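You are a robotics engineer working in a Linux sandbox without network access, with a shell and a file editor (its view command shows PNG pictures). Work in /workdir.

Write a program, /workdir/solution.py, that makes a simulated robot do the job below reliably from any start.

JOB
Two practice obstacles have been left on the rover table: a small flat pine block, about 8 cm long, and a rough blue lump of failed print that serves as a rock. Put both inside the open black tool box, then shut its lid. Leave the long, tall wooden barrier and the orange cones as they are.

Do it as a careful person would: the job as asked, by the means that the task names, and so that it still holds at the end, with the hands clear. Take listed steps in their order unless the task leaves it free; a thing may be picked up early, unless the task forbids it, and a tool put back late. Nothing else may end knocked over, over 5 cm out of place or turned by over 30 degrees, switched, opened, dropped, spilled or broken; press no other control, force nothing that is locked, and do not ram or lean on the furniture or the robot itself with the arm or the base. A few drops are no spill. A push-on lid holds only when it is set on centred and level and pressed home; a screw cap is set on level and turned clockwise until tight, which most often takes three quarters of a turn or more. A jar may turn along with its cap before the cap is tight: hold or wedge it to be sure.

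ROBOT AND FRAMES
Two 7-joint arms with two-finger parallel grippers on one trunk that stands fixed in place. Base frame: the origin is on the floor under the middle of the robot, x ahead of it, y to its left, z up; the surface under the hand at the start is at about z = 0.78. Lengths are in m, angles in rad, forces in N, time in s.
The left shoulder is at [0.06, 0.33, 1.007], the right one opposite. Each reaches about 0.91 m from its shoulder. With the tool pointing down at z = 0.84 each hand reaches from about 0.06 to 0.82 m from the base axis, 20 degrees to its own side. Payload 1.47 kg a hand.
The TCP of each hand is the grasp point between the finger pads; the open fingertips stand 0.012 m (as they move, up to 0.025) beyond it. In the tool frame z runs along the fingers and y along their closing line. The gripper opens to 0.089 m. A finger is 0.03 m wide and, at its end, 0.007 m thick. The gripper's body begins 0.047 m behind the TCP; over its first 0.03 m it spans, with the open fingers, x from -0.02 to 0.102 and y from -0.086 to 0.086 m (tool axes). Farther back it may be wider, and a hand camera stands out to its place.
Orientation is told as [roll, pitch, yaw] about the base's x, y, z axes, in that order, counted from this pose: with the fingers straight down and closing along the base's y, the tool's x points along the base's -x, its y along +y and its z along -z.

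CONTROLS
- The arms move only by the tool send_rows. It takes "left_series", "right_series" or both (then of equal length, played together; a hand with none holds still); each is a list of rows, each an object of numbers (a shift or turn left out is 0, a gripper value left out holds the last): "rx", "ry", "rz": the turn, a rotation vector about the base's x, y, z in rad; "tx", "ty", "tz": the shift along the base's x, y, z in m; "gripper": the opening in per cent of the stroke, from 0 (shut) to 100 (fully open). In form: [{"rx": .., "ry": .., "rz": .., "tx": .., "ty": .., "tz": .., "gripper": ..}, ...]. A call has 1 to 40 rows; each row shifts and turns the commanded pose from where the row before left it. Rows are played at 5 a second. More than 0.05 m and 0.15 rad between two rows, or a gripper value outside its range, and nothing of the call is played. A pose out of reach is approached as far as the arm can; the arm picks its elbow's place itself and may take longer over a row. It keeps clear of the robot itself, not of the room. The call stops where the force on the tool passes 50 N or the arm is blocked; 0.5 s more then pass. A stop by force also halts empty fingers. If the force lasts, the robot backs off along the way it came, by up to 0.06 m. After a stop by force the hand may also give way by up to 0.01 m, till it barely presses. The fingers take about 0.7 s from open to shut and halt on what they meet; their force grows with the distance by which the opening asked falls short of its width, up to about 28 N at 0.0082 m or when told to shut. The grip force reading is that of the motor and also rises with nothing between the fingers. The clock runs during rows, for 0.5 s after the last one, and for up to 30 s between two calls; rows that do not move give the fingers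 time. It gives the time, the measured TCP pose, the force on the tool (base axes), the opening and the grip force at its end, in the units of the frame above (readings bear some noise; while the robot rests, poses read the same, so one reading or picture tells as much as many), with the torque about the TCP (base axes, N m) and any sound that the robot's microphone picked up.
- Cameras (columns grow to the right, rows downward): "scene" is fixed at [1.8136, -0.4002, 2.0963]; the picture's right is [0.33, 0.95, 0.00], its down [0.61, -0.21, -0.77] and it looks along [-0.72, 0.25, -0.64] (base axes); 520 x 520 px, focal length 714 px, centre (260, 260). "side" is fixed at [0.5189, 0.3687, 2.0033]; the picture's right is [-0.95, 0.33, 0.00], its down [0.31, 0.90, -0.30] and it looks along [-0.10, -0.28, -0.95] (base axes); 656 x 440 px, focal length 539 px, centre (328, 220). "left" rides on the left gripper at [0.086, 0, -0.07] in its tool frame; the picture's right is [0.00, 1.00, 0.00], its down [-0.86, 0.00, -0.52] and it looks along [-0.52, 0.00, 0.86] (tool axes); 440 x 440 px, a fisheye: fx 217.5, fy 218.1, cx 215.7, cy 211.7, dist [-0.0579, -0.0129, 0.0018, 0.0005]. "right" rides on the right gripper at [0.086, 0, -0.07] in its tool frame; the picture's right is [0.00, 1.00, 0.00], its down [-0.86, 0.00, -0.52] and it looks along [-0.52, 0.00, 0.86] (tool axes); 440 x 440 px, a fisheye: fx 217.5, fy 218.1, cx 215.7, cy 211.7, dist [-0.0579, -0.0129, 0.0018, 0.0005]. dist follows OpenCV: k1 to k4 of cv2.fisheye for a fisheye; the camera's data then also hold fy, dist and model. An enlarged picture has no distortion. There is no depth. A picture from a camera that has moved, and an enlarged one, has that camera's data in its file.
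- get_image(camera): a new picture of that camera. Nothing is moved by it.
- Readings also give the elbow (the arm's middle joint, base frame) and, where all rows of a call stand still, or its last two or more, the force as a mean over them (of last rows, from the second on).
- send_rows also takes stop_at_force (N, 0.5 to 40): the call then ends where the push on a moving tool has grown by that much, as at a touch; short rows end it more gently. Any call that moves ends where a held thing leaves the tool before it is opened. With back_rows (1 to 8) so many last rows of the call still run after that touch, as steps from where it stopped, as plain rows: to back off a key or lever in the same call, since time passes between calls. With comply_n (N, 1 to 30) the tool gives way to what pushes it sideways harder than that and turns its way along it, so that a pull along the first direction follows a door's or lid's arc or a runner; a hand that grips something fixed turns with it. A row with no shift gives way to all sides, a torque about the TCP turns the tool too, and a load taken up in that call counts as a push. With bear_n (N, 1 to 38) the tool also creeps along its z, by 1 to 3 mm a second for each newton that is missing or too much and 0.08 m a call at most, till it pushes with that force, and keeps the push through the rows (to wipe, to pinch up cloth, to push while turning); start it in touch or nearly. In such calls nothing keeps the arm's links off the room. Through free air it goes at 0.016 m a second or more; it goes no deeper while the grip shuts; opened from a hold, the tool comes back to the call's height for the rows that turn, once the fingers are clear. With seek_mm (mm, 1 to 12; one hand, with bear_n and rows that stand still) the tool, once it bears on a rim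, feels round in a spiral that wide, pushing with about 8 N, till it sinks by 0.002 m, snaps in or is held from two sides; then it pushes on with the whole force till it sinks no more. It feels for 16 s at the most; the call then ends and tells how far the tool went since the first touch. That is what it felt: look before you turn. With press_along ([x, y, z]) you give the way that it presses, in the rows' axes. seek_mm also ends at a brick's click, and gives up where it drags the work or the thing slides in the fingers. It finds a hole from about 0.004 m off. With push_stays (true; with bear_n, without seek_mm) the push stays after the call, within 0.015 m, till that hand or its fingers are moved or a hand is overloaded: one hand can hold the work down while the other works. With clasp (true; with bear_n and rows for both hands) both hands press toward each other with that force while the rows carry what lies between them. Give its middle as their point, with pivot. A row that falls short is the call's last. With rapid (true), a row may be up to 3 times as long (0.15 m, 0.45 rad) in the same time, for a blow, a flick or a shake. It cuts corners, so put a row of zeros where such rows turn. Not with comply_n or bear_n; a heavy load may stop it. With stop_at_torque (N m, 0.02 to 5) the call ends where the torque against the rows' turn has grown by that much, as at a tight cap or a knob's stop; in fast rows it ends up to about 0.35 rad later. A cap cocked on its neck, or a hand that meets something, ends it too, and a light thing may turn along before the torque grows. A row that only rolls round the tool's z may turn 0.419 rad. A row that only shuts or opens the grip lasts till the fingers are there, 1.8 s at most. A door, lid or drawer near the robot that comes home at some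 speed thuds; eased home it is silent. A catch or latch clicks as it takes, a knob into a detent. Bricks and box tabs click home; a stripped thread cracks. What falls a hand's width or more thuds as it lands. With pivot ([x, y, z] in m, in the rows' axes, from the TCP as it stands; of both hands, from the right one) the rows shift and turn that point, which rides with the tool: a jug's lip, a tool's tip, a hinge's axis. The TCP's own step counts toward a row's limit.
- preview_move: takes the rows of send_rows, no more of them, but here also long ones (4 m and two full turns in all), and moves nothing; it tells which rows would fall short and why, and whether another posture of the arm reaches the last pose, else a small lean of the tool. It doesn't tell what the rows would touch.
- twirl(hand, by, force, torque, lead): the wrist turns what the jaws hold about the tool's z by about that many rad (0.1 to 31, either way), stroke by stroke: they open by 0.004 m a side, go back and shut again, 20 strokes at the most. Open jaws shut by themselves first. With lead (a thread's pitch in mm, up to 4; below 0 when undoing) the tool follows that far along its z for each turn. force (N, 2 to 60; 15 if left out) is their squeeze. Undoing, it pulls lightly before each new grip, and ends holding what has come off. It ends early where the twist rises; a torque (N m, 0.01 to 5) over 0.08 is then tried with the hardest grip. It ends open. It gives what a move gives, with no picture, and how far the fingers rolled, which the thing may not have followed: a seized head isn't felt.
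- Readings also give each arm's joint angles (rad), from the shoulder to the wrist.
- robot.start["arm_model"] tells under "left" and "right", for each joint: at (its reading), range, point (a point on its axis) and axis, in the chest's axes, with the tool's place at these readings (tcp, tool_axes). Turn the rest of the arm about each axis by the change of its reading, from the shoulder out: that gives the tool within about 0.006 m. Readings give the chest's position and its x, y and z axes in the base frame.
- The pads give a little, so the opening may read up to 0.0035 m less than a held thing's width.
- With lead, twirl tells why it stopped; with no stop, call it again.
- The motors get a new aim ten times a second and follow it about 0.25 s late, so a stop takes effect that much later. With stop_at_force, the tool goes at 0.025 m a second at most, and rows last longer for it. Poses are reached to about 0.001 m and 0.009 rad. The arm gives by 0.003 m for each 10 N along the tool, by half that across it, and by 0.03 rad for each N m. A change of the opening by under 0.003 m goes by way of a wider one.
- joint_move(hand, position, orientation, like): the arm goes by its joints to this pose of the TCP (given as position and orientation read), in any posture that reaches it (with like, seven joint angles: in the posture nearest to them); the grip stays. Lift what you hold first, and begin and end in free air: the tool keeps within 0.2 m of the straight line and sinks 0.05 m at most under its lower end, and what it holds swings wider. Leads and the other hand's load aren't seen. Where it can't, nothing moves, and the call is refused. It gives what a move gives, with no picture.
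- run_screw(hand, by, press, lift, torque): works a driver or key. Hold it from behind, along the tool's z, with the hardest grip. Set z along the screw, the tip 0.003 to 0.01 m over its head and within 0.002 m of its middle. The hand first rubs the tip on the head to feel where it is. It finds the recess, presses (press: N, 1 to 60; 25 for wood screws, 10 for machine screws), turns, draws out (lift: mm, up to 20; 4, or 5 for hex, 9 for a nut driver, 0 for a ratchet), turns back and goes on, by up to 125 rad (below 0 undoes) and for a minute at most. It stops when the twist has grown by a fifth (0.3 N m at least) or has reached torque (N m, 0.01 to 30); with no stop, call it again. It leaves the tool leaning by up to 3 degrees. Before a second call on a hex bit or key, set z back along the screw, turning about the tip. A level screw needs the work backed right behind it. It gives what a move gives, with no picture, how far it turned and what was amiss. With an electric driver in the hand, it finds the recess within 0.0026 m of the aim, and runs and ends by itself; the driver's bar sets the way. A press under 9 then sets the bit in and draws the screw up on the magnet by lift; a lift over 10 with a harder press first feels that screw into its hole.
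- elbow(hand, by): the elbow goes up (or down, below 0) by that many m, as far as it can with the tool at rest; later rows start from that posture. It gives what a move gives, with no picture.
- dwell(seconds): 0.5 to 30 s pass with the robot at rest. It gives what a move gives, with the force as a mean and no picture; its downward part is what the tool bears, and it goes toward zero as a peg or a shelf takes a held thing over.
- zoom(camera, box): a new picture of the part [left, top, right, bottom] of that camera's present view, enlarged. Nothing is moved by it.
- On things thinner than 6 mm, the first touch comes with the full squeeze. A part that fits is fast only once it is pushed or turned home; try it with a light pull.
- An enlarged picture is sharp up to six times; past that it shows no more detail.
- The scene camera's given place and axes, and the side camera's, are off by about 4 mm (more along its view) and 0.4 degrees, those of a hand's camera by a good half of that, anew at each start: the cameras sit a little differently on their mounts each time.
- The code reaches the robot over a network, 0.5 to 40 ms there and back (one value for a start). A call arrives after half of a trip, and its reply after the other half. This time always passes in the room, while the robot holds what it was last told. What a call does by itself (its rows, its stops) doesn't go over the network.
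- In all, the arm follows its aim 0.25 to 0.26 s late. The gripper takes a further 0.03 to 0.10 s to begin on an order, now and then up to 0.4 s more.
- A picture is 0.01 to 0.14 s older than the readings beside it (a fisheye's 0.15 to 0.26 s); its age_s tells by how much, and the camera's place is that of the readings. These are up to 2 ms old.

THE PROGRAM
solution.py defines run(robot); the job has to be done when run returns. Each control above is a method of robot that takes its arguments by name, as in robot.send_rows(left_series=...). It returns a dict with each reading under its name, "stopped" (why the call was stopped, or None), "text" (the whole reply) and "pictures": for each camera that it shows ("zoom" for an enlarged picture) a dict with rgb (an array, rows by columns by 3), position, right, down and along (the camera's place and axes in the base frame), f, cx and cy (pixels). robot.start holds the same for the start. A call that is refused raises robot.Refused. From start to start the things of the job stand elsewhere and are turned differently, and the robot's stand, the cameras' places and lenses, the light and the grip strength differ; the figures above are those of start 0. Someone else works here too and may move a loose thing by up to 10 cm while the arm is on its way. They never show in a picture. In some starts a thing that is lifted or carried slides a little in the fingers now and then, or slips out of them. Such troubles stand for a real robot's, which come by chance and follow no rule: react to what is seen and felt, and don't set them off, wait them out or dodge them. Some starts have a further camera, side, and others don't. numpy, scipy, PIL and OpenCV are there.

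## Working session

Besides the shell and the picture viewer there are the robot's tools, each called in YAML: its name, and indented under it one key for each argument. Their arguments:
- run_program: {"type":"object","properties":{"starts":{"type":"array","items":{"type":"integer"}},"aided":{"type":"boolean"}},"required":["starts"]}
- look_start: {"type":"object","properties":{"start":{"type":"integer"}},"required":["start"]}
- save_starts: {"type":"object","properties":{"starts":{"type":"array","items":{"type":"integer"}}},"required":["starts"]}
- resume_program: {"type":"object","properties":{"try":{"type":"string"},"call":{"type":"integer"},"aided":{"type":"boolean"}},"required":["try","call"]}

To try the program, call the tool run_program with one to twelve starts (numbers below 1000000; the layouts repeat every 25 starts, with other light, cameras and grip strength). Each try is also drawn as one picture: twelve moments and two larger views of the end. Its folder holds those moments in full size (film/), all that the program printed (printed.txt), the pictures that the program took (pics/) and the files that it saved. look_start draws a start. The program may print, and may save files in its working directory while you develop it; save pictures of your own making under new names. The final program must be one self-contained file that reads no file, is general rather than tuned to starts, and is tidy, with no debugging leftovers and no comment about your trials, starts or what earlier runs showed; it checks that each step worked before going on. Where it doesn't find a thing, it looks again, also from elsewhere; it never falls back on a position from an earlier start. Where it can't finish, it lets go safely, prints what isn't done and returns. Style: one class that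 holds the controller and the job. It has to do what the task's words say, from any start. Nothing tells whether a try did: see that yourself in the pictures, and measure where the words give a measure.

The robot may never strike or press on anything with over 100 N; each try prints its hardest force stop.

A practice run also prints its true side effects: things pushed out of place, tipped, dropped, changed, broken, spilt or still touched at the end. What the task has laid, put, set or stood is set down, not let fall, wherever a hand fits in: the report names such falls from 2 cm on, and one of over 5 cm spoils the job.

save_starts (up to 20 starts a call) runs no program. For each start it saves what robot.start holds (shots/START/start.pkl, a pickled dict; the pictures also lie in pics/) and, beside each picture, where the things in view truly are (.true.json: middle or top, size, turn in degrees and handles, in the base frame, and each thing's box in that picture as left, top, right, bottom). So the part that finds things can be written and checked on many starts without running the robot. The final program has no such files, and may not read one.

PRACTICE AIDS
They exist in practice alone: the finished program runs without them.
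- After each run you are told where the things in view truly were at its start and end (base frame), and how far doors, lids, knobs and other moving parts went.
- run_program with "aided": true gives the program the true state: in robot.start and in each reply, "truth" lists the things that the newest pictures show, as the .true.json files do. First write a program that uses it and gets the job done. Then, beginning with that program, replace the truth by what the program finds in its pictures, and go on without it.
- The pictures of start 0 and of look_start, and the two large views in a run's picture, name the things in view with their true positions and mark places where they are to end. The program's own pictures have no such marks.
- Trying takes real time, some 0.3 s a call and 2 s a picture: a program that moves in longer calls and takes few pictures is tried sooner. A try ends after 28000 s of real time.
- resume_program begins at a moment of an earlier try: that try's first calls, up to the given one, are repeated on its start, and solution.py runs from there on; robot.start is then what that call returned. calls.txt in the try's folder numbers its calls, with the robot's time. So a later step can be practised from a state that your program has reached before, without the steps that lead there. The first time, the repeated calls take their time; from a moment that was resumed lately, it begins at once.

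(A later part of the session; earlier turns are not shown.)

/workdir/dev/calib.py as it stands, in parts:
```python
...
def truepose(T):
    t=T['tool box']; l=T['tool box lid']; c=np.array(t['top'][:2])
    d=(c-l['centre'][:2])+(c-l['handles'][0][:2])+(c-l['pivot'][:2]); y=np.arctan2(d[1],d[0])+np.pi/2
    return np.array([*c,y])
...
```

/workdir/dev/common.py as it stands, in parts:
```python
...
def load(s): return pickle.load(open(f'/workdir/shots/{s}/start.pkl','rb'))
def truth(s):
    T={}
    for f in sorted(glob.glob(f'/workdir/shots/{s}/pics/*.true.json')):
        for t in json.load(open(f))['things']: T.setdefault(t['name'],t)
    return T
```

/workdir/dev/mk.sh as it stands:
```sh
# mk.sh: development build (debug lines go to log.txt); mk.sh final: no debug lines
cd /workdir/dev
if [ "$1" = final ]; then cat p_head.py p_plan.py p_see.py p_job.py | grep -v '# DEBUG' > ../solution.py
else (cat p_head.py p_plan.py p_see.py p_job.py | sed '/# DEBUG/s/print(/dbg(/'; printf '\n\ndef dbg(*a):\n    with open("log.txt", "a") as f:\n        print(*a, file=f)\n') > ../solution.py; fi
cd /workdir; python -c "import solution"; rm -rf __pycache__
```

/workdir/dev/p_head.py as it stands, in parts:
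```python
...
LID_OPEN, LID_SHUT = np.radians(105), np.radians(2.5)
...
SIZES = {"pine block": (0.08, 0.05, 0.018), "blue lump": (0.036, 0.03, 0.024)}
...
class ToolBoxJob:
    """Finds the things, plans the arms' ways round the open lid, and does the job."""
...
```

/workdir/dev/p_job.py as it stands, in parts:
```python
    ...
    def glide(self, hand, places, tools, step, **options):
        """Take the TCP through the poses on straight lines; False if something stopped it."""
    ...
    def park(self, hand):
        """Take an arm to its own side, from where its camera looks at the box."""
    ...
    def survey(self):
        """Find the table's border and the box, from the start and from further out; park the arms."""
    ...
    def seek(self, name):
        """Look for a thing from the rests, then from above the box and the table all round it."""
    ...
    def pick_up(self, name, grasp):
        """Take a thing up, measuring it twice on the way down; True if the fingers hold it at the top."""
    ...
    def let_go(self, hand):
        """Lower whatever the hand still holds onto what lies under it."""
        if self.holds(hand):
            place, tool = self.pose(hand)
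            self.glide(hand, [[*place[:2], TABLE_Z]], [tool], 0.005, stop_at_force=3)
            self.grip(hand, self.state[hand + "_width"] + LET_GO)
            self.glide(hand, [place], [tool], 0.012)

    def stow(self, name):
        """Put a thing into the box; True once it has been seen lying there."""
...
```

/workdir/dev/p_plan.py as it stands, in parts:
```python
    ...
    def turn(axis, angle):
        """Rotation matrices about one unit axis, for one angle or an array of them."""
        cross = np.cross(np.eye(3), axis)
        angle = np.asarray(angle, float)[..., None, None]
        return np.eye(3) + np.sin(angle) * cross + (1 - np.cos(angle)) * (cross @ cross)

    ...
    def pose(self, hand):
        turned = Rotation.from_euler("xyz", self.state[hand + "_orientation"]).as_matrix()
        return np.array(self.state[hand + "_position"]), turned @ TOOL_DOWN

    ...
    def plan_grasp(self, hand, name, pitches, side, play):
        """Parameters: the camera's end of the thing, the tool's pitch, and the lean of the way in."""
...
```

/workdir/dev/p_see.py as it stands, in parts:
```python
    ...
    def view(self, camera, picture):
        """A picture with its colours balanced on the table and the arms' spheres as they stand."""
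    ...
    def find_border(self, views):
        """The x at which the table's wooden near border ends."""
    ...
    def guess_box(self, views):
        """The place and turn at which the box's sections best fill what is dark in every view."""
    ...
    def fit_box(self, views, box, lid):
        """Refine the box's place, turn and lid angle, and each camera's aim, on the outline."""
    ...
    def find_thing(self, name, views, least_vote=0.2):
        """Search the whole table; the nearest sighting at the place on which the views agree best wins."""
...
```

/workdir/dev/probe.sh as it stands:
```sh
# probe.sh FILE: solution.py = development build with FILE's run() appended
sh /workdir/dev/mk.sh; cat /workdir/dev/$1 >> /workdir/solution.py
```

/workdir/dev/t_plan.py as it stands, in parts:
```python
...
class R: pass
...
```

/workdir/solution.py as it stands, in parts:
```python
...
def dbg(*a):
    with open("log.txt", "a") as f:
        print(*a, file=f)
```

save_starts:
  starts: [1000,2001,3002,4003,5004,6005,7006,8007,9008,10009,11010,12011,13012,14013,15014,16015,17016,18017,19018,20019]

```text
shots/1000: start.pkl, pics/000_scene.true.json, pics/000_right.true.json, pics/000_left.true.json, pics/000_side.true.json
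shots/2001: start.pkl, pics/000_scene.true.json, pics/000_right.true.json, pics/000_left.true.json, pics/000_side.true.json
shots/3002: start.pkl, pics/000_scene.true.json, pics/000_right.true.json, pics/000_left.true.json, pics/000_side.true.json
shots/4003: start.pkl, pics/000_scene.true.json, pics/000_right.true.json, pics/000_left.true.json, pics/000_side.true.json
shots/5004: start.pkl, pics/000_scene.true.json, pics/000_right.true.json, pics/000_left.true.json, pics/000_side.true.json
shots/6005: start.pkl, pics/000_scene.true.json, pics/000_right.true.json, pics/000_left.true.json, pics/000_side.true.json
shots/7006: start.pkl, pics/000_scene.true.json, pics/000_right.true.json, pics/000_left.true.json, pics/000_side.true.json
shots/8007: start.pkl, pics/000_scene.true.json, pics/000_right.true.json, pics/000_left.true.json, pics/000_side.true.json
shots/9008: start.pkl, pics/000_scene.true.json, pics/000_right.true.json, pics/000_left.true.json, pics/000_side.true.json
shots/10009: start.pkl, pics/000_scene.true.json, pics/000_right.true.json, pics/000_left.true.json, pics/000_side.true.json
shots/11010: start.pkl, pics/000_scene.true.json, pics/000_right.true.json, pics/000_left.true.json, pics/000_side.true.json
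shots/12011: start.pkl, pics/000_scene.true.json, pics/000_right.true.json, pics/000_left.true.json, pics/000_side.true.json
shots/13012: start.pkl, pics/000_scene.true.json, pics/000_right.true.json, pics/000_left.true.json, pics/000_side.true.json
shots/14013: start.pkl, pics/000_scene.true.json, pics/000_right.true.json, pics/000_left.true.json, pics/000_side.true.json
shots/15014: start.pkl, pics/000_scene.true.json, pics/000_right.true.json, pics/000_left.true.json, pics/000_side.true.json
shots/16015: start.pkl, pics/000_scene.true.json, pics/000_right.true.json, pics/000_left.true.json, pics/000_side.true.json
shots/17016: start.pkl, pics/000_scene.true.json, pics/000_right.true.json, pics/000_left.true.json, pics/000_side.true.json
shots/18017: start.pkl, pics/000_scene.true.json, pics/000_right.true.json, pics/000_left.true.json, pics/000_side.true.json
shots/19018: start.pkl, pics/000_scene.true.json, pics/000_right.true.json, pics/000_left.true.json, pics/000_side.true.json
shots/20019: start.pkl, pics/000_scene.true.json, pics/000_right.true.json, pics/000_left.true.json, pics/000_side.true.json
```

```bash
cd /workdir/dev; cat > t_see.py <<'EOF'
from t_plan import *
np.set_printoptions(precision=1,suppress=True,linewidth=200)
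wrap=lambda a,p=2*np.pi:(a+p/2)%p-p/2
for s in map(int,sys.argv[1:]):
    r=R(); r.start=load(s); T=truth(s); tp=truepose(T)+[0,0,np.pi]; o=f"{s:5} {len(r.start['pictures'])}"
    for cams in (('scene','side','left','right'),('scene','left','right')):
        j=ToolBoxJob(r); t=time.time()
        V=[j.view(c,r.start['pictures'][c]) for c in cams if c in r.start['pictures']]
        j.find_border(V); g=j.guess_box(V); b,l,a,m=j.fit_box(V,g,LID_OPEN)
        e=lambda b:np.r_[(b-tp)[:2]*1000,np.degrees(wrap(b[2]-tp[2]))]
        o+=f" | {(j.border-T['pine block']['centre'][0]+.15)*1000:.0f} f{e(b)} m{m:.2f}"
        for n,tn in(('pine block','pine block'),('blue lump','failed print')):
            if j.find_thing(n,V): th=j.things[n]; o+=f" {np.linalg.norm((th['centre']-T[tn]['centre'])[:2])*1000:.0f}"
            else: o+=' NONE'
    print(o,flush=True)
EOF
export OMP_NUM_THREADS=1 OPENBLAS_NUM_THREADS=1
python t_see.py 1000 2001 3002 4003 5004 6005 7006 8007 9008 10009 > /tmp/a.txt 2>&1 & python t_see.py 11010 12011 13012 14013 15014 16015 17016 18017 19018 20019 > /tmp/b.txt 2>&1; wait; cat /tmp/a.txt /tmp/b.txt
python - <<'EOF'
import cv2,numpy as np
ims=[cv2.resize(cv2.imread(f'/workdir/shots/{s}/pics/000_{c}.png'),(256,256),interpolation=cv2.INTER_AREA) for s in (1000,2001,3002,4003,5004,6005,7006,8007,9008,10009) for c in ('scene','left')]
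cv2.imwrite('/workdir/view/many.png',np.vstack([np.hstack(ims[i:i+5]) for i in range(0,20,5)]))
EOF
```

```text
 1000 4 | -1 f[ 1.2 -1.5  0.2] m0.74 4 2 | -1 f[ 1.5 -1.8  0.4] m0.76 4 2
 2001 4 | -0 f[ 2.8 -0.3  0. ] m0.79 3 3 | 1 f[ 3.2 -0.4  0. ] m0.77 4 4
 3002 4 | -2 f[-0.4 -3.9  0.2] m0.79 2 2 | -1 f[ 0.  -4.1  0.2] m0.75 1 2
 4003 4 | -2 f[ 0.1  0.7 -0.1] m0.83 4 4 | -2 f[ 0.1  0.8 -0.2] m0.80 4 4
 5004 4 | -0 f[ 2.4 -2.5 -0. ] m0.81 4 0 | 1 f[ 2.9 -2.4  0.1] m0.80 3 1
 6005 4 | 1 f[0.5 1.1 0.2] m0.74 3 0 | 1 f[0.3 1.1 0.3] m0.75 3 0
 7006 4 | -2 f[-2.3 -0.3  0.1] m0.70 4 6 | -5 f[-2.9 -0.4  0. ] m0.64 4 6
 8007 4 | -0 f[ 1.4 -1.3  0.1] m0.77 3 3 | 1 f[ 1.7 -1.   0.3] m0.73 1 3
 9008 4 | -2 f[-2.2 -3.5 -0.3] m0.84 5 2 | -4 f[-2.6 -3.7 -0.1] m0.77 5 4
10009 4 | -6 f[-2.3 -0.4 -0. ] m0.81 2 7 | -8 f[-2.3 -0.3 -0. ] m0.81 0 8
11010 4 | -5 f[-2.5 -1.8  0.1] m0.75 4 0 | -5 f[-2.3 -1.5  0.1] m0.74 4 0
12011 4 | 1 f[1.1 2.6 0.5] m0.81 9 6 | 5 f[1.3 2.8 0.3] m0.82 9 6
13012 4 | -1 f[-0.6 -0.7  0.1] m0.75 1 4 | -4 f[-0.5 -0.4  0.2] m0.73 1 4
14013 4 | -5 f[ 1.4  0.1 -0.1] m0.85 2 1 | -2 f[ 1.6  0.1 -0.1] m0.81 2 1
15014 4 | -0 f[ 2.2  1.1 -0.2] m0.87 1 2 | 1 f[ 2.   1.1 -0.1] m0.84 1 2
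16015 4 | 1 f[ 0.5 -0.8 -0. ] m0.81 5 3 | 2 f[ 1.3 -1.1 -0. ] m0.76 7 3
17016 4 | -0 f[ 2.3 -0.5 -0.1] m0.79 3 1 | 1 f[ 2.4 -0.5 -0.1] m0.83 4 1
18017 4 | -3 f[ 0.7 -0.7 -0. ] m0.78 2 1 | -5 f[ 0.5 -0.5 -0. ] m0.78 4 3
19018 4 | -3 f[-2.   1.3 -0.2] m0.74 1 5 | -5 f[-2.8  0.8 -0.2] m0.69 1 4
20019 4 | -2 f[-2.8 -1.1  0. ] m0.76 1 1 | -4 f[-2.8 -1.1 -0. ] m0.74 1 3
```

View /workdir/view/many.png

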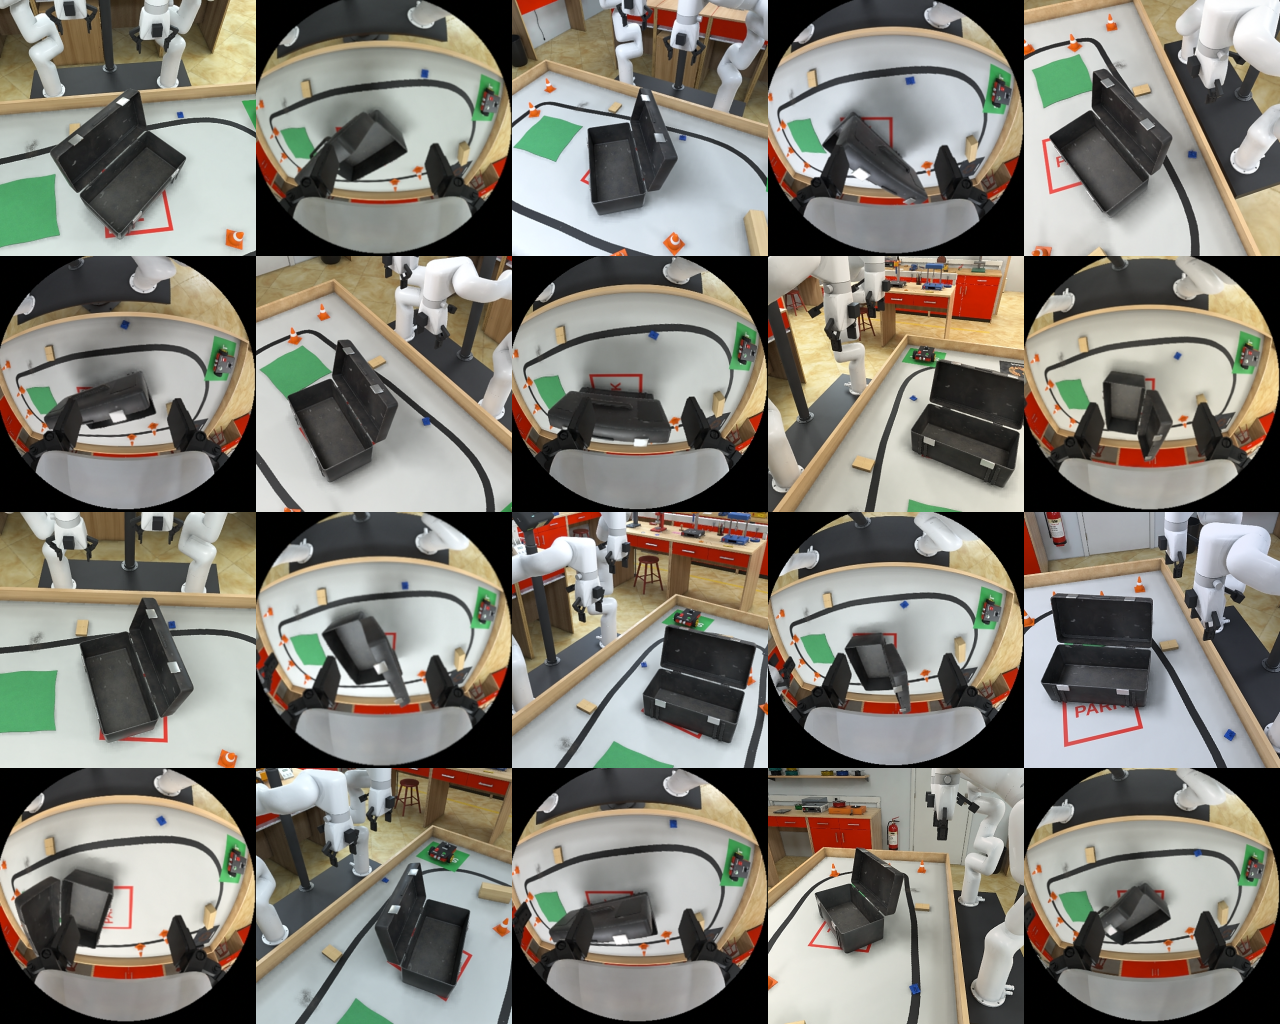

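```bash
cd /workdir/dev; cat > pr2.py <<'EOF'


def tip_over(j, hand, name, side, times=1):
    """Probe: turn a thing by a quarter about the closing line and leave it on the table."""
    for _ in range(times):
        for _ in range(4):
            if name not in j.things: j.seek(name)
            g = j.plan_grasp(hand, name, (-0.75, -0.7), side, 0.03)
            if g and j.pick_up(name, g): break
        place, tool = j.pose(hand)
        j.glide(hand, [place], [tool @ j.turn([0, 1, 0], 1.5)], 0.02)
        dbg("PROBE turned", j.pose(hand)[1][:, 2].round(2))
        j.let_go(hand); j.things.pop(name, None); j.park(hand)


def run(robot):
    j = ToolBoxJob(robot)
    j.cameras = [c for c in j.cameras if c != "side"]; robot.start["pictures"].pop("side", None)
    j.survey()
    tip_over(j, "left", "blue lump", 1)
    tip_over(j, "right", "pine block", 0)
    dbg("PROBE ready", j.state["time"])
    print([(t["name"], t["centre"], t.get("size")) for t in robot.get_image(camera="right").get("truth", []) + robot.get_image(camera="left").get("truth", []) if t["name"] in ("pine block", "failed print")])
    j.things = {}
    print([j.stow(n) for n in SIZES])
EOF
sh probe.sh pr2.py
cat > lg.sh <<'EOF'
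sed 's/the force on the tool changed.*pose now.../TOUCH/; s/the commanded pose.*one//; s/np.float64//g; s/array//g' "$@" | grep -v -e '^route' -e '^box.*105.0' | cut -c1-190
EOF
```

```text
(no output)
```

run_program:
  starts: [12]
  aided: true

```text
start 12: the program ran to its end; ended at 242 s after 154 calls; force stops 0; side effects: none; picture: runs/016_start12/film.png
truly, at the start (base frame, m): pine block middle [0.39, -0.25, 0.789], turned 180.0 degrees; tool box top [0.761, -0.127, 0.784], turned -171.0 degrees; failed print middle [0.473, 0.311, 0.792], turned -168.0 degrees; tool box lid middle [0.788, -0.3, 0.997], turned to 105.0 degrees (shut 0.0, open 105.0)
truly, at the end (base frame, m): pine block middle [0.686, -0.16, 0.809], turned 155.0 degrees; tool box top [0.761, -0.127, 0.784], turned -171.0 degrees; failed print middle [0.745, -0.119, 0.796], turned -142.0 degrees; tool box lid middle [0.788, -0.3, 0.997], turned to 105.0 degrees (shut 0.0, open 105.0); rover power switch middle [0.392, 0.704, 0.836], turned to -12.0 degrees (shut -12.0, open 12.0); rover go button middle [0.45, 0.695, 0.838], slid to -0.0 (shut 0.0, open 0.003); rover right wheel middle [0.357, 0.71, 0.812], turned to 0.0 degrees (shut 0.0, open 360.0); rover mode dial middle [0.425, 0.785, 0.844], turned to 0.0 degrees (shut 0.0, open 60.0); rover middle [0.425, 0.739, 0.807], turned 0.0 degrees; marker cone middle [0.42, -0.75, 0.824], turned -95.0 degrees; rover left wheel middle [0.493, 0.71, 0.812], turned to 0.0 degrees (shut 0.0, open 360.0)
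truly, parts that move: tool box lid turns from 0 (shut) to 105 (open) degrees: 105 at the start, 105 to 105 on the way, 105 at the end; rover power switch turns from -12 (shut) to 12 (open) degrees: -12 at the start, -12 to -12 on the way, -12 at the end; rover go button slides from 0 (shut) to 3 (open) mm: -0 at the start, -0 to -0 on the way, -0 at the end; rover right wheel turns from 0 (shut) to 360 (open) degrees: 0 at the start, 0 to 0 on the way, 0 at the end; rover mode dial turns from 0 (shut) to 60 (open) degrees: 0 at the start, 0 to 0 on the way, 0 at the end; rover left wheel turns from 0 (shut) to 360 (open) degrees: 0 at the start, 0 to 0 on the way, 0 at the end
[('pine block', [0.391, -0.096, 0.805], [0.08, 0.05, 0.018]), ('failed print', [0.473, 0.311, 0.792], [0.036, 0.03, 0.024]), ('pine block', [0.391, -0.096, 0.805], [0.08, 0.05, 0.018]), ('failed print', [0.473, 0.311, 0.792], [0.036, 0.03, 0.024])]
[True, True]
```

```bash
cd /workdir; sh dev/lg.sh runs/016_start12/log.txt | head -150; cat runs/016_start12/printed.txt | head -50; cat dev/pr2.py
```

```text
find pine block [('right', [0.747, 0.004], 0.56), ('right', [0.394, -0.254], 0.04), ('left', [0.976, -0.826], 0.64), ('left', [0.391, -0.257], 0.06), ('right', [0.394, -0.252], 0.04), ('left
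find blue lump [('right', [0.475, 0.309], 0.08), ('left', [0.475, 0.306], 0.07), ('right', [0.474, 0.308], 0.12), ('left', [0.473, 0.306], 0.01), ('scene', [0.469, 0.308], 0.04), ('right', [
PROBE turned [-0.48  0.66 -0.58]
  off 0.024 [-0.29 -0.    0.29 -0.    0.    0.   -0.01] [ 0.08 -0.02 -0.    1.65  0.06  1.95  0.35]
  off 0.028 [-0.32  0.    0.32 -0.    0.    0.   -0.01] [ 0.16 -0.    0.    1.66  0.02  1.94  0.27]
close pine block [([0.3895, -0.253], 0, [0.087, 0.048])]
  adjust 0.0055 room 0.0058 0.0058 miss [0.]
close pine block [([0.391, -0.2575], 0, [0.094, 0.048])]
  adjust 0.0045 room 0.0058 0.0058 miss [0.]
at grasp [ 0.001   0.0002 -0.0002]
width 0.0797 [-0.6, 1.0, -0.4]
lifted 64.8 0.0797 [0.7, -0.6, -1.2]
PROBE turned [-0.    0.71 -0.7 ]
  ! 75.7 send_rows stopped in row 36 (right hand): TOUCHone 0.0885 0.0797
PROBE ready 88.0
find pine block [('scene', [0.382, -0.11], 0.14)]
pine block left grasp 0.033 [-0.6 -0.  -0.   0. ] 0.018
pine block right grasp 0.042 [ 0.91 -0.   -0.   -0.  ] 0.022
close pine block [([0.3817, -0.0912], -1, [0.099, 0.025])]
  adjust 0.0185 room 0.0417 0.0417 miss [0.]
close pine block [([0.3687, -0.0962], 0, [0.119, 0.026])]
  adjust 0.013 room 0.0417 0.0417 miss [0.]
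at grasp [ 0.0004 -0.0011 -0.0011]
width 0.0179 [0.3, 0.0, 3.6]
lifted 118.2 0.0179 [1.0, 0.0, -0.9]
set ((0.023), ([-0.1 , -0.01, -3.73,  0.1 ,  0.05,  0.01,  0.02]))
  adjust 0.003 room 0.0227 0.0227 miss [0.]
  ! 134.9 send_rows stopped in row 14 (right hand): TOUCHone 0.0885 0.0179
at floor [-0.0001  0.0007  0.0021] [0.8, 0.1, 0.4] 0.0179
close pine block [([0.6763, -0.1561], -25, [0.1, 0.026])]
find blue lump [('scene', [0.469, 0.307], 0.03), ('right', [0.478, 0.315], 0.3)]
blue lump left grasp 0.044 [ 0.54  0.   -0.   -0.  ] 0.006
blue lump right grasp 0.025 [ 0.32  0.2   0.13 -0.27] 0.028
close blue lump [([0.4738, 0.3122], 12, [0.036, 0.03])]
  adjust 0.0061 room 0.0251 0.0071 miss [0.0696]
blue lump right grasp 0.025 [-0.24 -0.25  0.18 -0.3 ] 0.025
close blue lump [([0.475, 0.3107], 11, [0.036, 0.03])]
  adjust 0.0014 room 0.025 0.0252 miss [0.]
close blue lump [([0.4751, 0.3113], 12, [0.036, 0.03])]
  adjust 0.0008 room 0.025 0.0263 miss [0.]
at grasp [ 0.0004 -0.0007 -0.0002]
width 0.0301 [0.1, 0.3, 0.3]
lifted 197.2 0.0301 [-0.7, -0.6, 0.3]
set ((0.022), ([-0.01,  0.01,  0.52, -0.01, -0.04, -0.17,  0.28]))
  adjust 0.0018 room 0.0224 0.0224 miss [0.]
  ! 225.0 send_rows stopped in row 16 (right hand): TOUCHone 0.0885 0.0301
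at floor [-0.      0.0009  0.0002] [0.2, 0.5, 0.4] 0.0301
close blue lump [([0.7491, -0.1187], 37, [0.038, 0.033])]
[('pine block', [0.391, -0.096, 0.805], [0.08, 0.05, 0.018]), ('failed print', [0.473, 0.311, 0.792], [0.036, 0.03, 0.024]), ('pine block', [0.391, -0.096, 0.805], [0.08, 0.05, 0.018]), ('failed print', [0.473, 0.311, 0.792], [0.036, 0.03, 0.024])]
[True, True]


def tip_over(j, hand, name, side, times=1):
    """Probe: turn a thing by a quarter about the closing line and leave it on the table."""
    for _ in range(times):
        for _ in range(4):
            if name not in j.things: j.seek(name)
            g = j.plan_grasp(hand, name, (-0.75, -0.7), side, 0.03)
            if g and j.pick_up(name, g): break
        place, tool = j.pose(hand)
        j.glide(hand, [place], [tool @ j.turn([0, 1, 0], 1.5)], 0.02)
        dbg("PROBE turned", j.pose(hand)[1][:, 2].round(2))
        j.let_go(hand); j.things.pop(name, None); j.park(hand)


def run(robot):
    j = ToolBoxJob(robot)
    j.cameras = [c for c in j.cameras if c != "side"]; robot.start["pictures"].pop("side", None)
    j.survey()
    tip_over(j, "left", "blue lump", 1)
    tip_over(j, "right", "pine block", 0)
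    dbg("PROBE ready", j.state["time"])
    print([(t["name"], t["centre"], t.get("size")) for t in robot.get_image(camera="right").get("truth", []) + robot.get_image(camera="left").get("truth", []) if t["name"] in ("pine block", "failed print")])
    j.things = {}
    print([j.stow(n) for n in SIZES])
```

```bash
cd /workdir/dev; cat mk.sh probe.sh lg.sh; cat p_head.py; cat p_job.py
```

```text
# mk.sh: development build (debug lines go to log.txt); mk.sh final: no debug lines
cd /workdir/dev
if [ "$1" = final ]; then cat p_head.py p_plan.py p_see.py p_job.py | grep -v '# DEBUG' > ../solution.py
else (cat p_head.py p_plan.py p_see.py p_job.py | sed '/# DEBUG/s/print(/dbg(/'; printf '\n\ndef dbg(*a):\n    with open("log.txt", "a") as f:\n        print(*a, file=f)\n') > ../solution.py; fi
cd /workdir; python -c "import solution"; rm -rf __pycache__
# probe.sh FILE: solution.py = development build with FILE's run() appended
sh /workdir/dev/mk.sh; cat /workdir/dev/$1 >> /workdir/solution.py
sed 's/the force on the tool changed.*pose now.../TOUCH/; s/the commanded pose.*one//; s/np.float64//g; s/array//g' "$@" | grep -v -e '^route' -e '^box.*105.0' | cut -c1-190
"""Put the pine block and the blue failed print into the tool box, then shut its lid."""

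import cv2
import numpy as np
from scipy.ndimage import map_coordinates
from scipy.spatial.transform import Rotation

HANDS = {"left": 1, "right": -1}
UP = np.array([0.0, 0.0, 1.0])
TOOL_DOWN = np.diag([-1.0, 1.0, -1.0])
STROKE = 0.089

# The rover table: its top, the top of its border, and a height that clears all that stands on it.
TABLE_Z, BORDER_Z, CLUTTER_Z = 0.78, 0.865, 0.88

# The tool box. Box axes: x along the hinge, y from the hinge to the latches, z up.
# Lid axes: the box's axes when the lid is shut, with the origin on the hinge.
FLOOR_Z, RIM_Z = 0.784, 0.903
HINGE = np.array([0.0, -0.106, 0.904])
LID_OPEN, LID_SHUT = np.radians(105), np.radians(2.5)
LID_TOP = 0.055
HANDLE = np.array([0.0, 0.106, 0.076])
HANDLE_WIDTH, HANDLE_OPENING = 0.02, 0.052
# Outlines as rounded rectangles: half length, half width, corner radius, height.
TUB_RINGS = [(0.1936, 0.0971, 0.012, 0.781), (0.1992, 0.1027, 0.012, 0.9005)]
LID_RINGS = [(0.2, 0.1034, 0.012, 0.002), (0.1963, 0.0998, 0.012, 0.0476), (0.19, 0.095, 0.007, 0.054)]

SIZES = {"pine block": (0.08, 0.05, 0.018), "blue lump": (0.036, 0.03, 0.024)}
# The height of the middle of each thing's outline: the lump is a thin plate with strands on top.
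SEEN_HEIGHT = {"pine block": 0.009, "blue lump": 0.003}

# Taking up and setting down: the fingertips' gap to the floor, the heights of a stroke's
# poses, and how much the fingers open to let go.
TIP_GAP = 0.002
RISES = np.array([0.17, 0.13, 0.09, 0.055, 0.025, 0])
LET_GO = 0.014
# Ways to grasp, in the order in which they are tried: the range of the tool's pitch,
# the side of the thing that lies between the fingers (0: its length), and the fingers' play.
GRASP_STYLES = [((-0.5, 0.5), 1, 0.04), ((-0.5, 0.5), 0, 0.04),
                ((-0.9, 0), 1, 0.018), ((0, 0.9), 1, 0.018), ((-0.9, 0.9), 0, 0.018)]
# The free room that a stroke should have, and the least; the arm's spheres are a little oversize.
GOOD_ROOM, LEAST_ROOM = 0.012, -0.003

# The right arm as capsules (link, one end, other end, radius); the left one is its mirror image.
ARM_CAPSULES = [
    (1, (0, 0.085, 0), (0, 0.085, 0.07), 0.06),
    (1, (0, 0.04, 0.14), (0, 0, 0.24), 0.062),
    (2, (0.0525, 0.025, 0), (0.0525, -0.075, 0), 0.064),
    (3, (0.05, -0.07, -0.31), (0, -0.03, -0.23), 0.064),
    (4, (0, 0, -0.19), (0, 0, -0.14), 0.056),
    (4, (0, -0.025, -0.11), (0, -0.06, 0), 0.052),
    (4, (0, -0.025, 0), (0, 0.005, 0), 0.054),
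    (5, (-0.04, 0, -0.005), (-0.076, 0, -0.01), 0.052),
    (5, (-0.076, 0, 0.02), (-0.076, 0, 0.08), 0.047),
    (5, (-0.04, 0, 0.03), (-0.04, 0, 0.03), 0.047),
]
PALM_CAPSULES = [
    ((0, 0.03, -0.068), (0, 0.012, -0.13), 0.03),
    ((0, -0.03, -0.068), (0, -0.012, -0.13), 0.03),
    ((0, 0.012, -0.135), (0, -0.012, -0.135), 0.04),
    ((0, 0, -0.072), (0, 0, -0.072), 0.028),
    ((0, 0.048, -0.16), (0, 0.048, -0.16), 0.014),
    ((0, -0.048, -0.16), (0, -0.048, -0.16), 0.014),
    ((-0.043, 0, -0.088), (-0.043, 0, -0.118), 0.024),
    ((0.092, 0, -0.083), (0.092, 0, -0.083), 0.022),
    ((0.072, 0, -0.102), (0.04, 0, -0.13), 0.014),
]
# Joint ranges that keep an arm from stretching out or folding onto itself.
ELBOW_RANGE, WRIST_RANGE = (0.42, 2.8), (-0.3, 2.95)
# In one leg of a route: how far a joint turns, and how far a part of the arm below the TCP sinks.
LEG_TURN, LEG_SINK = 0.5, 0.03


class ToolBoxJob:
    """Finds the things, plans the arms' ways round the open lid, and does the job."""

    def __init__(self, robot):
        self.robot = robot
        self.state = dict(robot.start)
        self.rng = np.random.default_rng(0)
        self.arms = {hand: self.read_arm(hand) for hand in HANDS}
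        self.border = None
        self.box = None
        self.lid = LID_OPEN
        self.things = {}
        self.misses = {name: [] for name in SIZES}
        self.aims = {}
        self.cameras = list(robot.start["pictures"])
        self.clamped = dict.fromkeys(HANDS, False)

    # ------------------------------------------------------------------ moving

    def act(self, control, **arguments):
        """Call a control and keep its readings; False if it was refused or stopped."""
        try:
            reply = getattr(self.robot, control)(**arguments)
        except self.robot.Refused as refusal:
            print("Refused:", refusal)
            return False
        self.state.update(reply)
        if reply["stopped"] or reply.get("heard"): print("  !", reply["time"], control, (reply["stopped"] or "")[:110], reply.get("heard"), self.state["left_width"], self.state["right_width"])  # DEBUG
        return not reply["stopped"]

    def grip(self, hand, width):
        self.clamped[hand] = width == 0
        self.act("send_rows", **{hand + "_series": [{"gripper": float(min(100 * width / STROKE, 100))}]})

    def holds(self, hand):
        return self.clamped[hand] and self.state[hand + "_width"] > 0.008

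    def glide(self, hand, places, tools, step, **options):
        """Take the TCP through the poses on straight lines; False if something stopped it."""
        place, tool = self.pose(hand)
        rows = []
        for next_place, next_tool in zip(places, tools):
            shift, twist = next_place - place, Rotation.from_matrix(next_tool @ tool.T).as_rotvec()
            count = 1 + int(max(np.linalg.norm(shift) / step, np.linalg.norm(twist) / (6 * step)))
            rows += [dict(zip(("tx", "ty", "tz", "rx", "ry", "rz"), map(float, np.append(shift, twist) / count)))] * count
            place, tool = next_place, next_tool
        return all(self.act("send_rows", **{hand + "_series": rows[first:first + 40]}, **options)
                   for first in range(0, len(rows), 40))

    def rise(self, plan):
        """Go back up a stroke from wherever the hand is on it."""
        for _ in range(2):
            above = plan["places"][:, 2] > self.pose(plan["hand"])[0][2] + 0.005
            if self.glide(plan["hand"], plan["places"][above][::-1], plan["tools"][above][::-1], 0.012):
                return

    def reach(self, hand, posture):
        """Move the joints straight to a posture; False if the arm doesn't end in it."""
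        place, tool, _ = self.forward(hand, posture[None])
        orientation = Rotation.from_matrix(tool[0] @ TOOL_DOWN).as_euler("xyz")
        moved = self.act("joint_move", hand=hand, position=place[0].tolist(), orientation=orientation.tolist(),
                         like=posture.tolist())
        planned, reached = self.body(hand, np.array([posture, self.joints(hand)]), STROKE)[0]
        if np.abs(planned - reached).max() > 0.02: print("  off", np.abs(planned - reached).max().round(3), (self.joints(hand) - posture).round(2), posture.round(2))  # DEBUG
        return moved and np.abs(planned - reached).max() < 0.03

    def travel(self, hand, goal, load=()):
        """Go to a posture by a free route; where that fails, look at the box again and try anew."""
        for _ in range(3):
            corners = [self.joints(hand), *self.plan_route(hand, goal, load)]
            print("route", self.state["time"], hand, len(corners) - 1, np.round(goal, 2))  # DEBUG
            legs = [posture for first, last in zip(corners, corners[1:]) for posture in self.legs(hand, first, last)]
            if legs and all(self.reach(hand, posture) for posture in legs):
                return True
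            if len(load):
                self.grip(hand, 0)
                if not self.holds(hand):
                    return False
            self.find_box(self.look())
        return False

    def park(self, hand):
        """Take an arm to its own side, from where its camera looks at the box."""
        side = HANDS[hand]
        tool = self.turn(UP, -0.95 * side) @ self.turn([0, 1, 0], -0.55) @ TOOL_DOWN
        rest = self.inverse(hand, np.array([[-1.0, -0.4, 0, 1.8, 0, 1.8, 1.0]]), np.array([[0.33, 0.58 * side, 1.2]]),
                            tool[None], 30)[0][0]
        if np.linalg.norm(self.pose(hand)[0] - self.forward(hand, rest[None])[0][0]) > 0.01 and not self.travel(hand, rest):
            return False
        if self.state[hand + "_width"] < STROKE - 0.005:
            self.grip(hand, STROKE)
        return True

    # ------------------------------------------------------------------ the job

    def survey(self):
        """Find the table's border and the box, from the start and from further out; park the arms."""
        views = [self.view(camera, picture) for camera, picture in self.robot.start["pictures"].items()]
        for y in (0.28, 0.4, 0.2):
            rows = {hand + "_series": [{"ty": (y * side - self.pose(hand)[0][1]) / 8,
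                                        "tz": max(1.22 - self.pose(hand)[0][2], 0) / 8}] * 8 for hand, side in HANDS.items()}
            self.act("send_rows", **rows)
            views = [view for view in views if view["camera"] in HANDS] + self.look()
            if self.find_border(views) and self.find_box(views):
                break
        else:
            return False
        for hand in HANDS:
            self.park(hand)
        self.aims.clear()
        views = [view for view in views if view["camera"] in HANDS] + self.look()
        self.find_box(views)
        for name in SIZES:
            self.find_thing(name, views)
        return True

    def seek(self, name):
        """Look for a thing from the rests, then from above the box and the table all round it."""
        for hand in HANDS:
            self.park(hand)
        views = self.look()
        self.find_box(views)
        if self.find_thing(name, views):
            return True
        targets = [self.box[:2]] + [(self.border + x, y * side) for x, y in ((0.12, 0.2), (0.35, 0.45), (0.7, 0.3))
                                    for side in HANDS.values()]
        for target in targets:
            plan = self.best(self.plan_lookout(hand, target) for hand in HANDS)
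            if plan:
                found = self.travel(plan["hand"], plan["entry"]) and self.find_thing(name, self.look(plan["hand"]))
                self.park(plan["hand"])
                if found:
                    return True
        return False

    @staticmethod
    def best(plans):
        return max(filter(None, plans), key=lambda plan: plan["worth"], default=None)

    def choose_grasp(self, name):
        """The best grasp of either hand; "direct" tells whether that hand gets the thing into the box."""
        grasps = []
        for style in GRASP_STYLES:
            for grasp in filter(None, (self.plan_grasp(hand, name, *style) for hand in HANDS)):
                onward = self.plan_set_down(name, grasp, self.load_of(name, grasp), True)
                print(name, grasp["hand"], "grasp", round(grasp["room"], 3), grasp["params"].round(2), onward and round(onward["room"], 3))  # DEBUG
                grasp.update(direct=bool(onward), worth=grasp["worth"] + (onward["worth"] if onward else -0.03),
                             roomy=bool(onward) and min(onward["room"], grasp["room"]) > GOOD_ROOM)
                grasps.append(grasp)
            if any(grasp["roomy"] for grasp in grasps):
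                break
        return self.best(grasps)

    def pick_up(self, name, grasp):
        """Take a thing up, measuring it twice on the way down; True if the fingers hold it at the top."""
        hand = grasp["hand"]
        self.grip(hand, grasp["opening"])
        if not (self.travel(hand, grasp["entry"]) and self.look_closely(hand, name) and self.adjust(grasp, 0.035)):
            return False
        if (self.glide(hand, grasp["places"][:4], grasp["tools"][:4], 0.015, stop_at_force=6)
                and self.look_closely(hand, name) and self.adjust(grasp, 0.015)):
            self.glide(hand, grasp["places"][3:], grasp["tools"][3:], 0.004, stop_at_force=4)
            print("at grasp", (self.pose(hand)[0] - grasp["places"][-1]).round(4))  # DEBUG
            if np.linalg.norm(self.pose(hand)[0] - grasp["places"][-1]) < 0.007:
                self.grip(hand, 0)
                print("width", self.state[hand + "_width"], self.state[hand + "_force"])  # DEBUG
                if not self.holds(hand) or self.state[hand + "_width"] > grasp["opening"] - 0.004:
                    self.grip(hand, grasp["opening"])
        self.rise(grasp)
        print("lifted", self.state["time"], self.state[hand + "_width"], self.state[hand + "_force"])  # DEBUG
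        if self.clamped[hand] and not self.holds(hand):
            del self.things[name]
        return self.holds(hand)

    def set_down(self, name, plan, load):
        """Lower the held thing until the floor takes it, and let go only then; True if it lies there."""
        hand, places, tools = plan["hand"], plan["places"], plan["tools"]
        if self.glide(hand, places[:-1], tools[:-1], 0.015, stop_at_force=5):
            self.glide(hand, [places[-1] - 0.008 * UP], tools[-1:], 0.002, stop_at_force=3)
        place, tool = self.pose(hand)
        print("at floor", (place - places[-1]).round(4), self.state[hand + "_force"], self.state[hand + "_width"])  # DEBUG
        down = self.holds(hand) and place[2] < places[-1, 2] + 0.028
        if down:
            along = tool @ (load[len(load) // 2 - 1, :3] - load[0, :3])
            self.things[name].update(centre=place + tool @ load[:, :3].mean(0), yaw=np.arctan2(along[1], along[0]))
            self.grip(hand, self.state[hand + "_width"] + LET_GO)
        self.rise(plan)
        return down and self.find_box(self.look()) and self.look_closely(hand, name)

    def carry(self, name, grasp):
        """Bring the held thing into the box, or else within the other arm's reach, or else back."""
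        hand, load = grasp["hand"], self.load_of(name, grasp)
        for attempt in range(7):
            plan = self.plan_set_down(name, grasp, load, grasp["direct"]) if attempt < 5 else grasp
            print("set", plan and (round(plan["room"], 3), plan["params"].round(2)))  # DEBUG
            if (plan and self.travel(hand, plan["entry"], load)
                    and (plan is grasp or self.find_box(self.look()) and self.adjust(plan, 0.02))
                    and self.set_down(name, plan, load)):
                return
            if not self.holds(hand):
                break
        self.let_go(hand)
        self.things.pop(name, None)

    def let_go(self, hand):
        """Lower whatever the hand still holds onto what lies under it."""
        if self.holds(hand):
            place, tool = self.pose(hand)
            self.glide(hand, [[*place[:2], TABLE_Z]], [tool], 0.005, stop_at_force=3)
            self.grip(hand, self.state[hand + "_width"] + LET_GO)
            self.glide(hand, [place], [tool], 0.012)

    def stow(self, name):
        """Put a thing into the box; True once it has been seen lying there."""
        for _ in range(15):
            if name not in self.things and not self.seek(name):
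                return False
            if self.in_box(name):
                return True
            grasp = self.choose_grasp(name)
            if not grasp:
                self.dismiss(name)
            elif all(self.park(hand) for hand in HANDS if hand != grasp["hand"]) and self.pick_up(name, grasp):
                self.carry(name, grasp)
                self.park(grasp["hand"])
        return self.in_box(name)

    def lower_lid(self, plan):
        """Grip the lid's handle and guide it along its arc until the lid lies on the rim."""
        hand = plan["hand"]
        self.grip(hand, HANDLE_OPENING)
        if not (self.travel(hand, plan["entry"]) and self.find_box(self.look()) and self.adjust(plan, 0.02)):
            return
        places, tools = plan["places"], plan["tools"]
        self.glide(hand, places[:2], tools[:2], 0.005, stop_at_force=4)
        print("at handle", (self.pose(hand)[0] - places[1]).round(4), self.state[hand + "_force"])  # DEBUG
        if np.linalg.norm(self.pose(hand)[0] - places[1]) < 0.008:
            self.grip(hand, 0)
            print("handle", self.state[hand + "_width"], self.state[hand + "_force"], self.state[hand + "_moment"])  # DEBUG
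            if abs(self.state[hand + "_width"] - HANDLE_WIDTH) < 0.01:
                for first in range(2, len(places) - 1, 4):
                    arc = slice(first, min(first + 4, len(places) - 1))
                    if not (self.glide(hand, places[arc], tools[arc], 0.008, stop_at_force=20) and self.holds(hand)):
                        break
                    print(first, self.state[hand + "_width"], self.state[hand + "_force"], self.state[hand + "_moment"])  # DEBUG
            self.grip(hand, HANDLE_OPENING)
        place, tool = self.pose(hand)
        self.glide(hand, [place - 0.05 * tool[:, 2]], [tool], 0.012)
        self.find_box(self.look())

    def shut_lid(self):
        """Shut the lid; True once the box is seen shut with the arms at their rests."""
        for attempt in range(6):
            if not self.find_box(self.look()):
                continue
            if self.lid < LID_SHUT:
                return True
            plan = attempt < 5 and self.best(map(self.plan_lid, HANDS))
            if plan:
                print("lid", plan["hand"], round(plan["room"], 3), plan["params"].round(2))  # DEBUG
                self.lower_lid(plan)
                self.park(plan["hand"])
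        return False

    def run(self):
        if not self.survey():
            print("Not done: the tool box was not found, so nothing was moved.")
            return
        for name in SIZES:
            self.stow(name)
        views = self.look()
        self.find_box(views)
        for name in SIZES:
            self.find_thing(name, views, 0.7)
        left_out = [name for name in SIZES if not self.stow(name)]
        for hand in HANDS:
            self.park(hand)
        if left_out:
            print("Not done:", " and ".join(left_out), "not in the tool box; its lid is left open.")
        elif not self.shut_lid():
            print("Not done: both things are in the tool box, but its lid is not seen shut.")
        else:
            print("Done: both things are in the tool box and its lid is shut.")


def run(robot):
    ToolBoxJob(robot).run()
```

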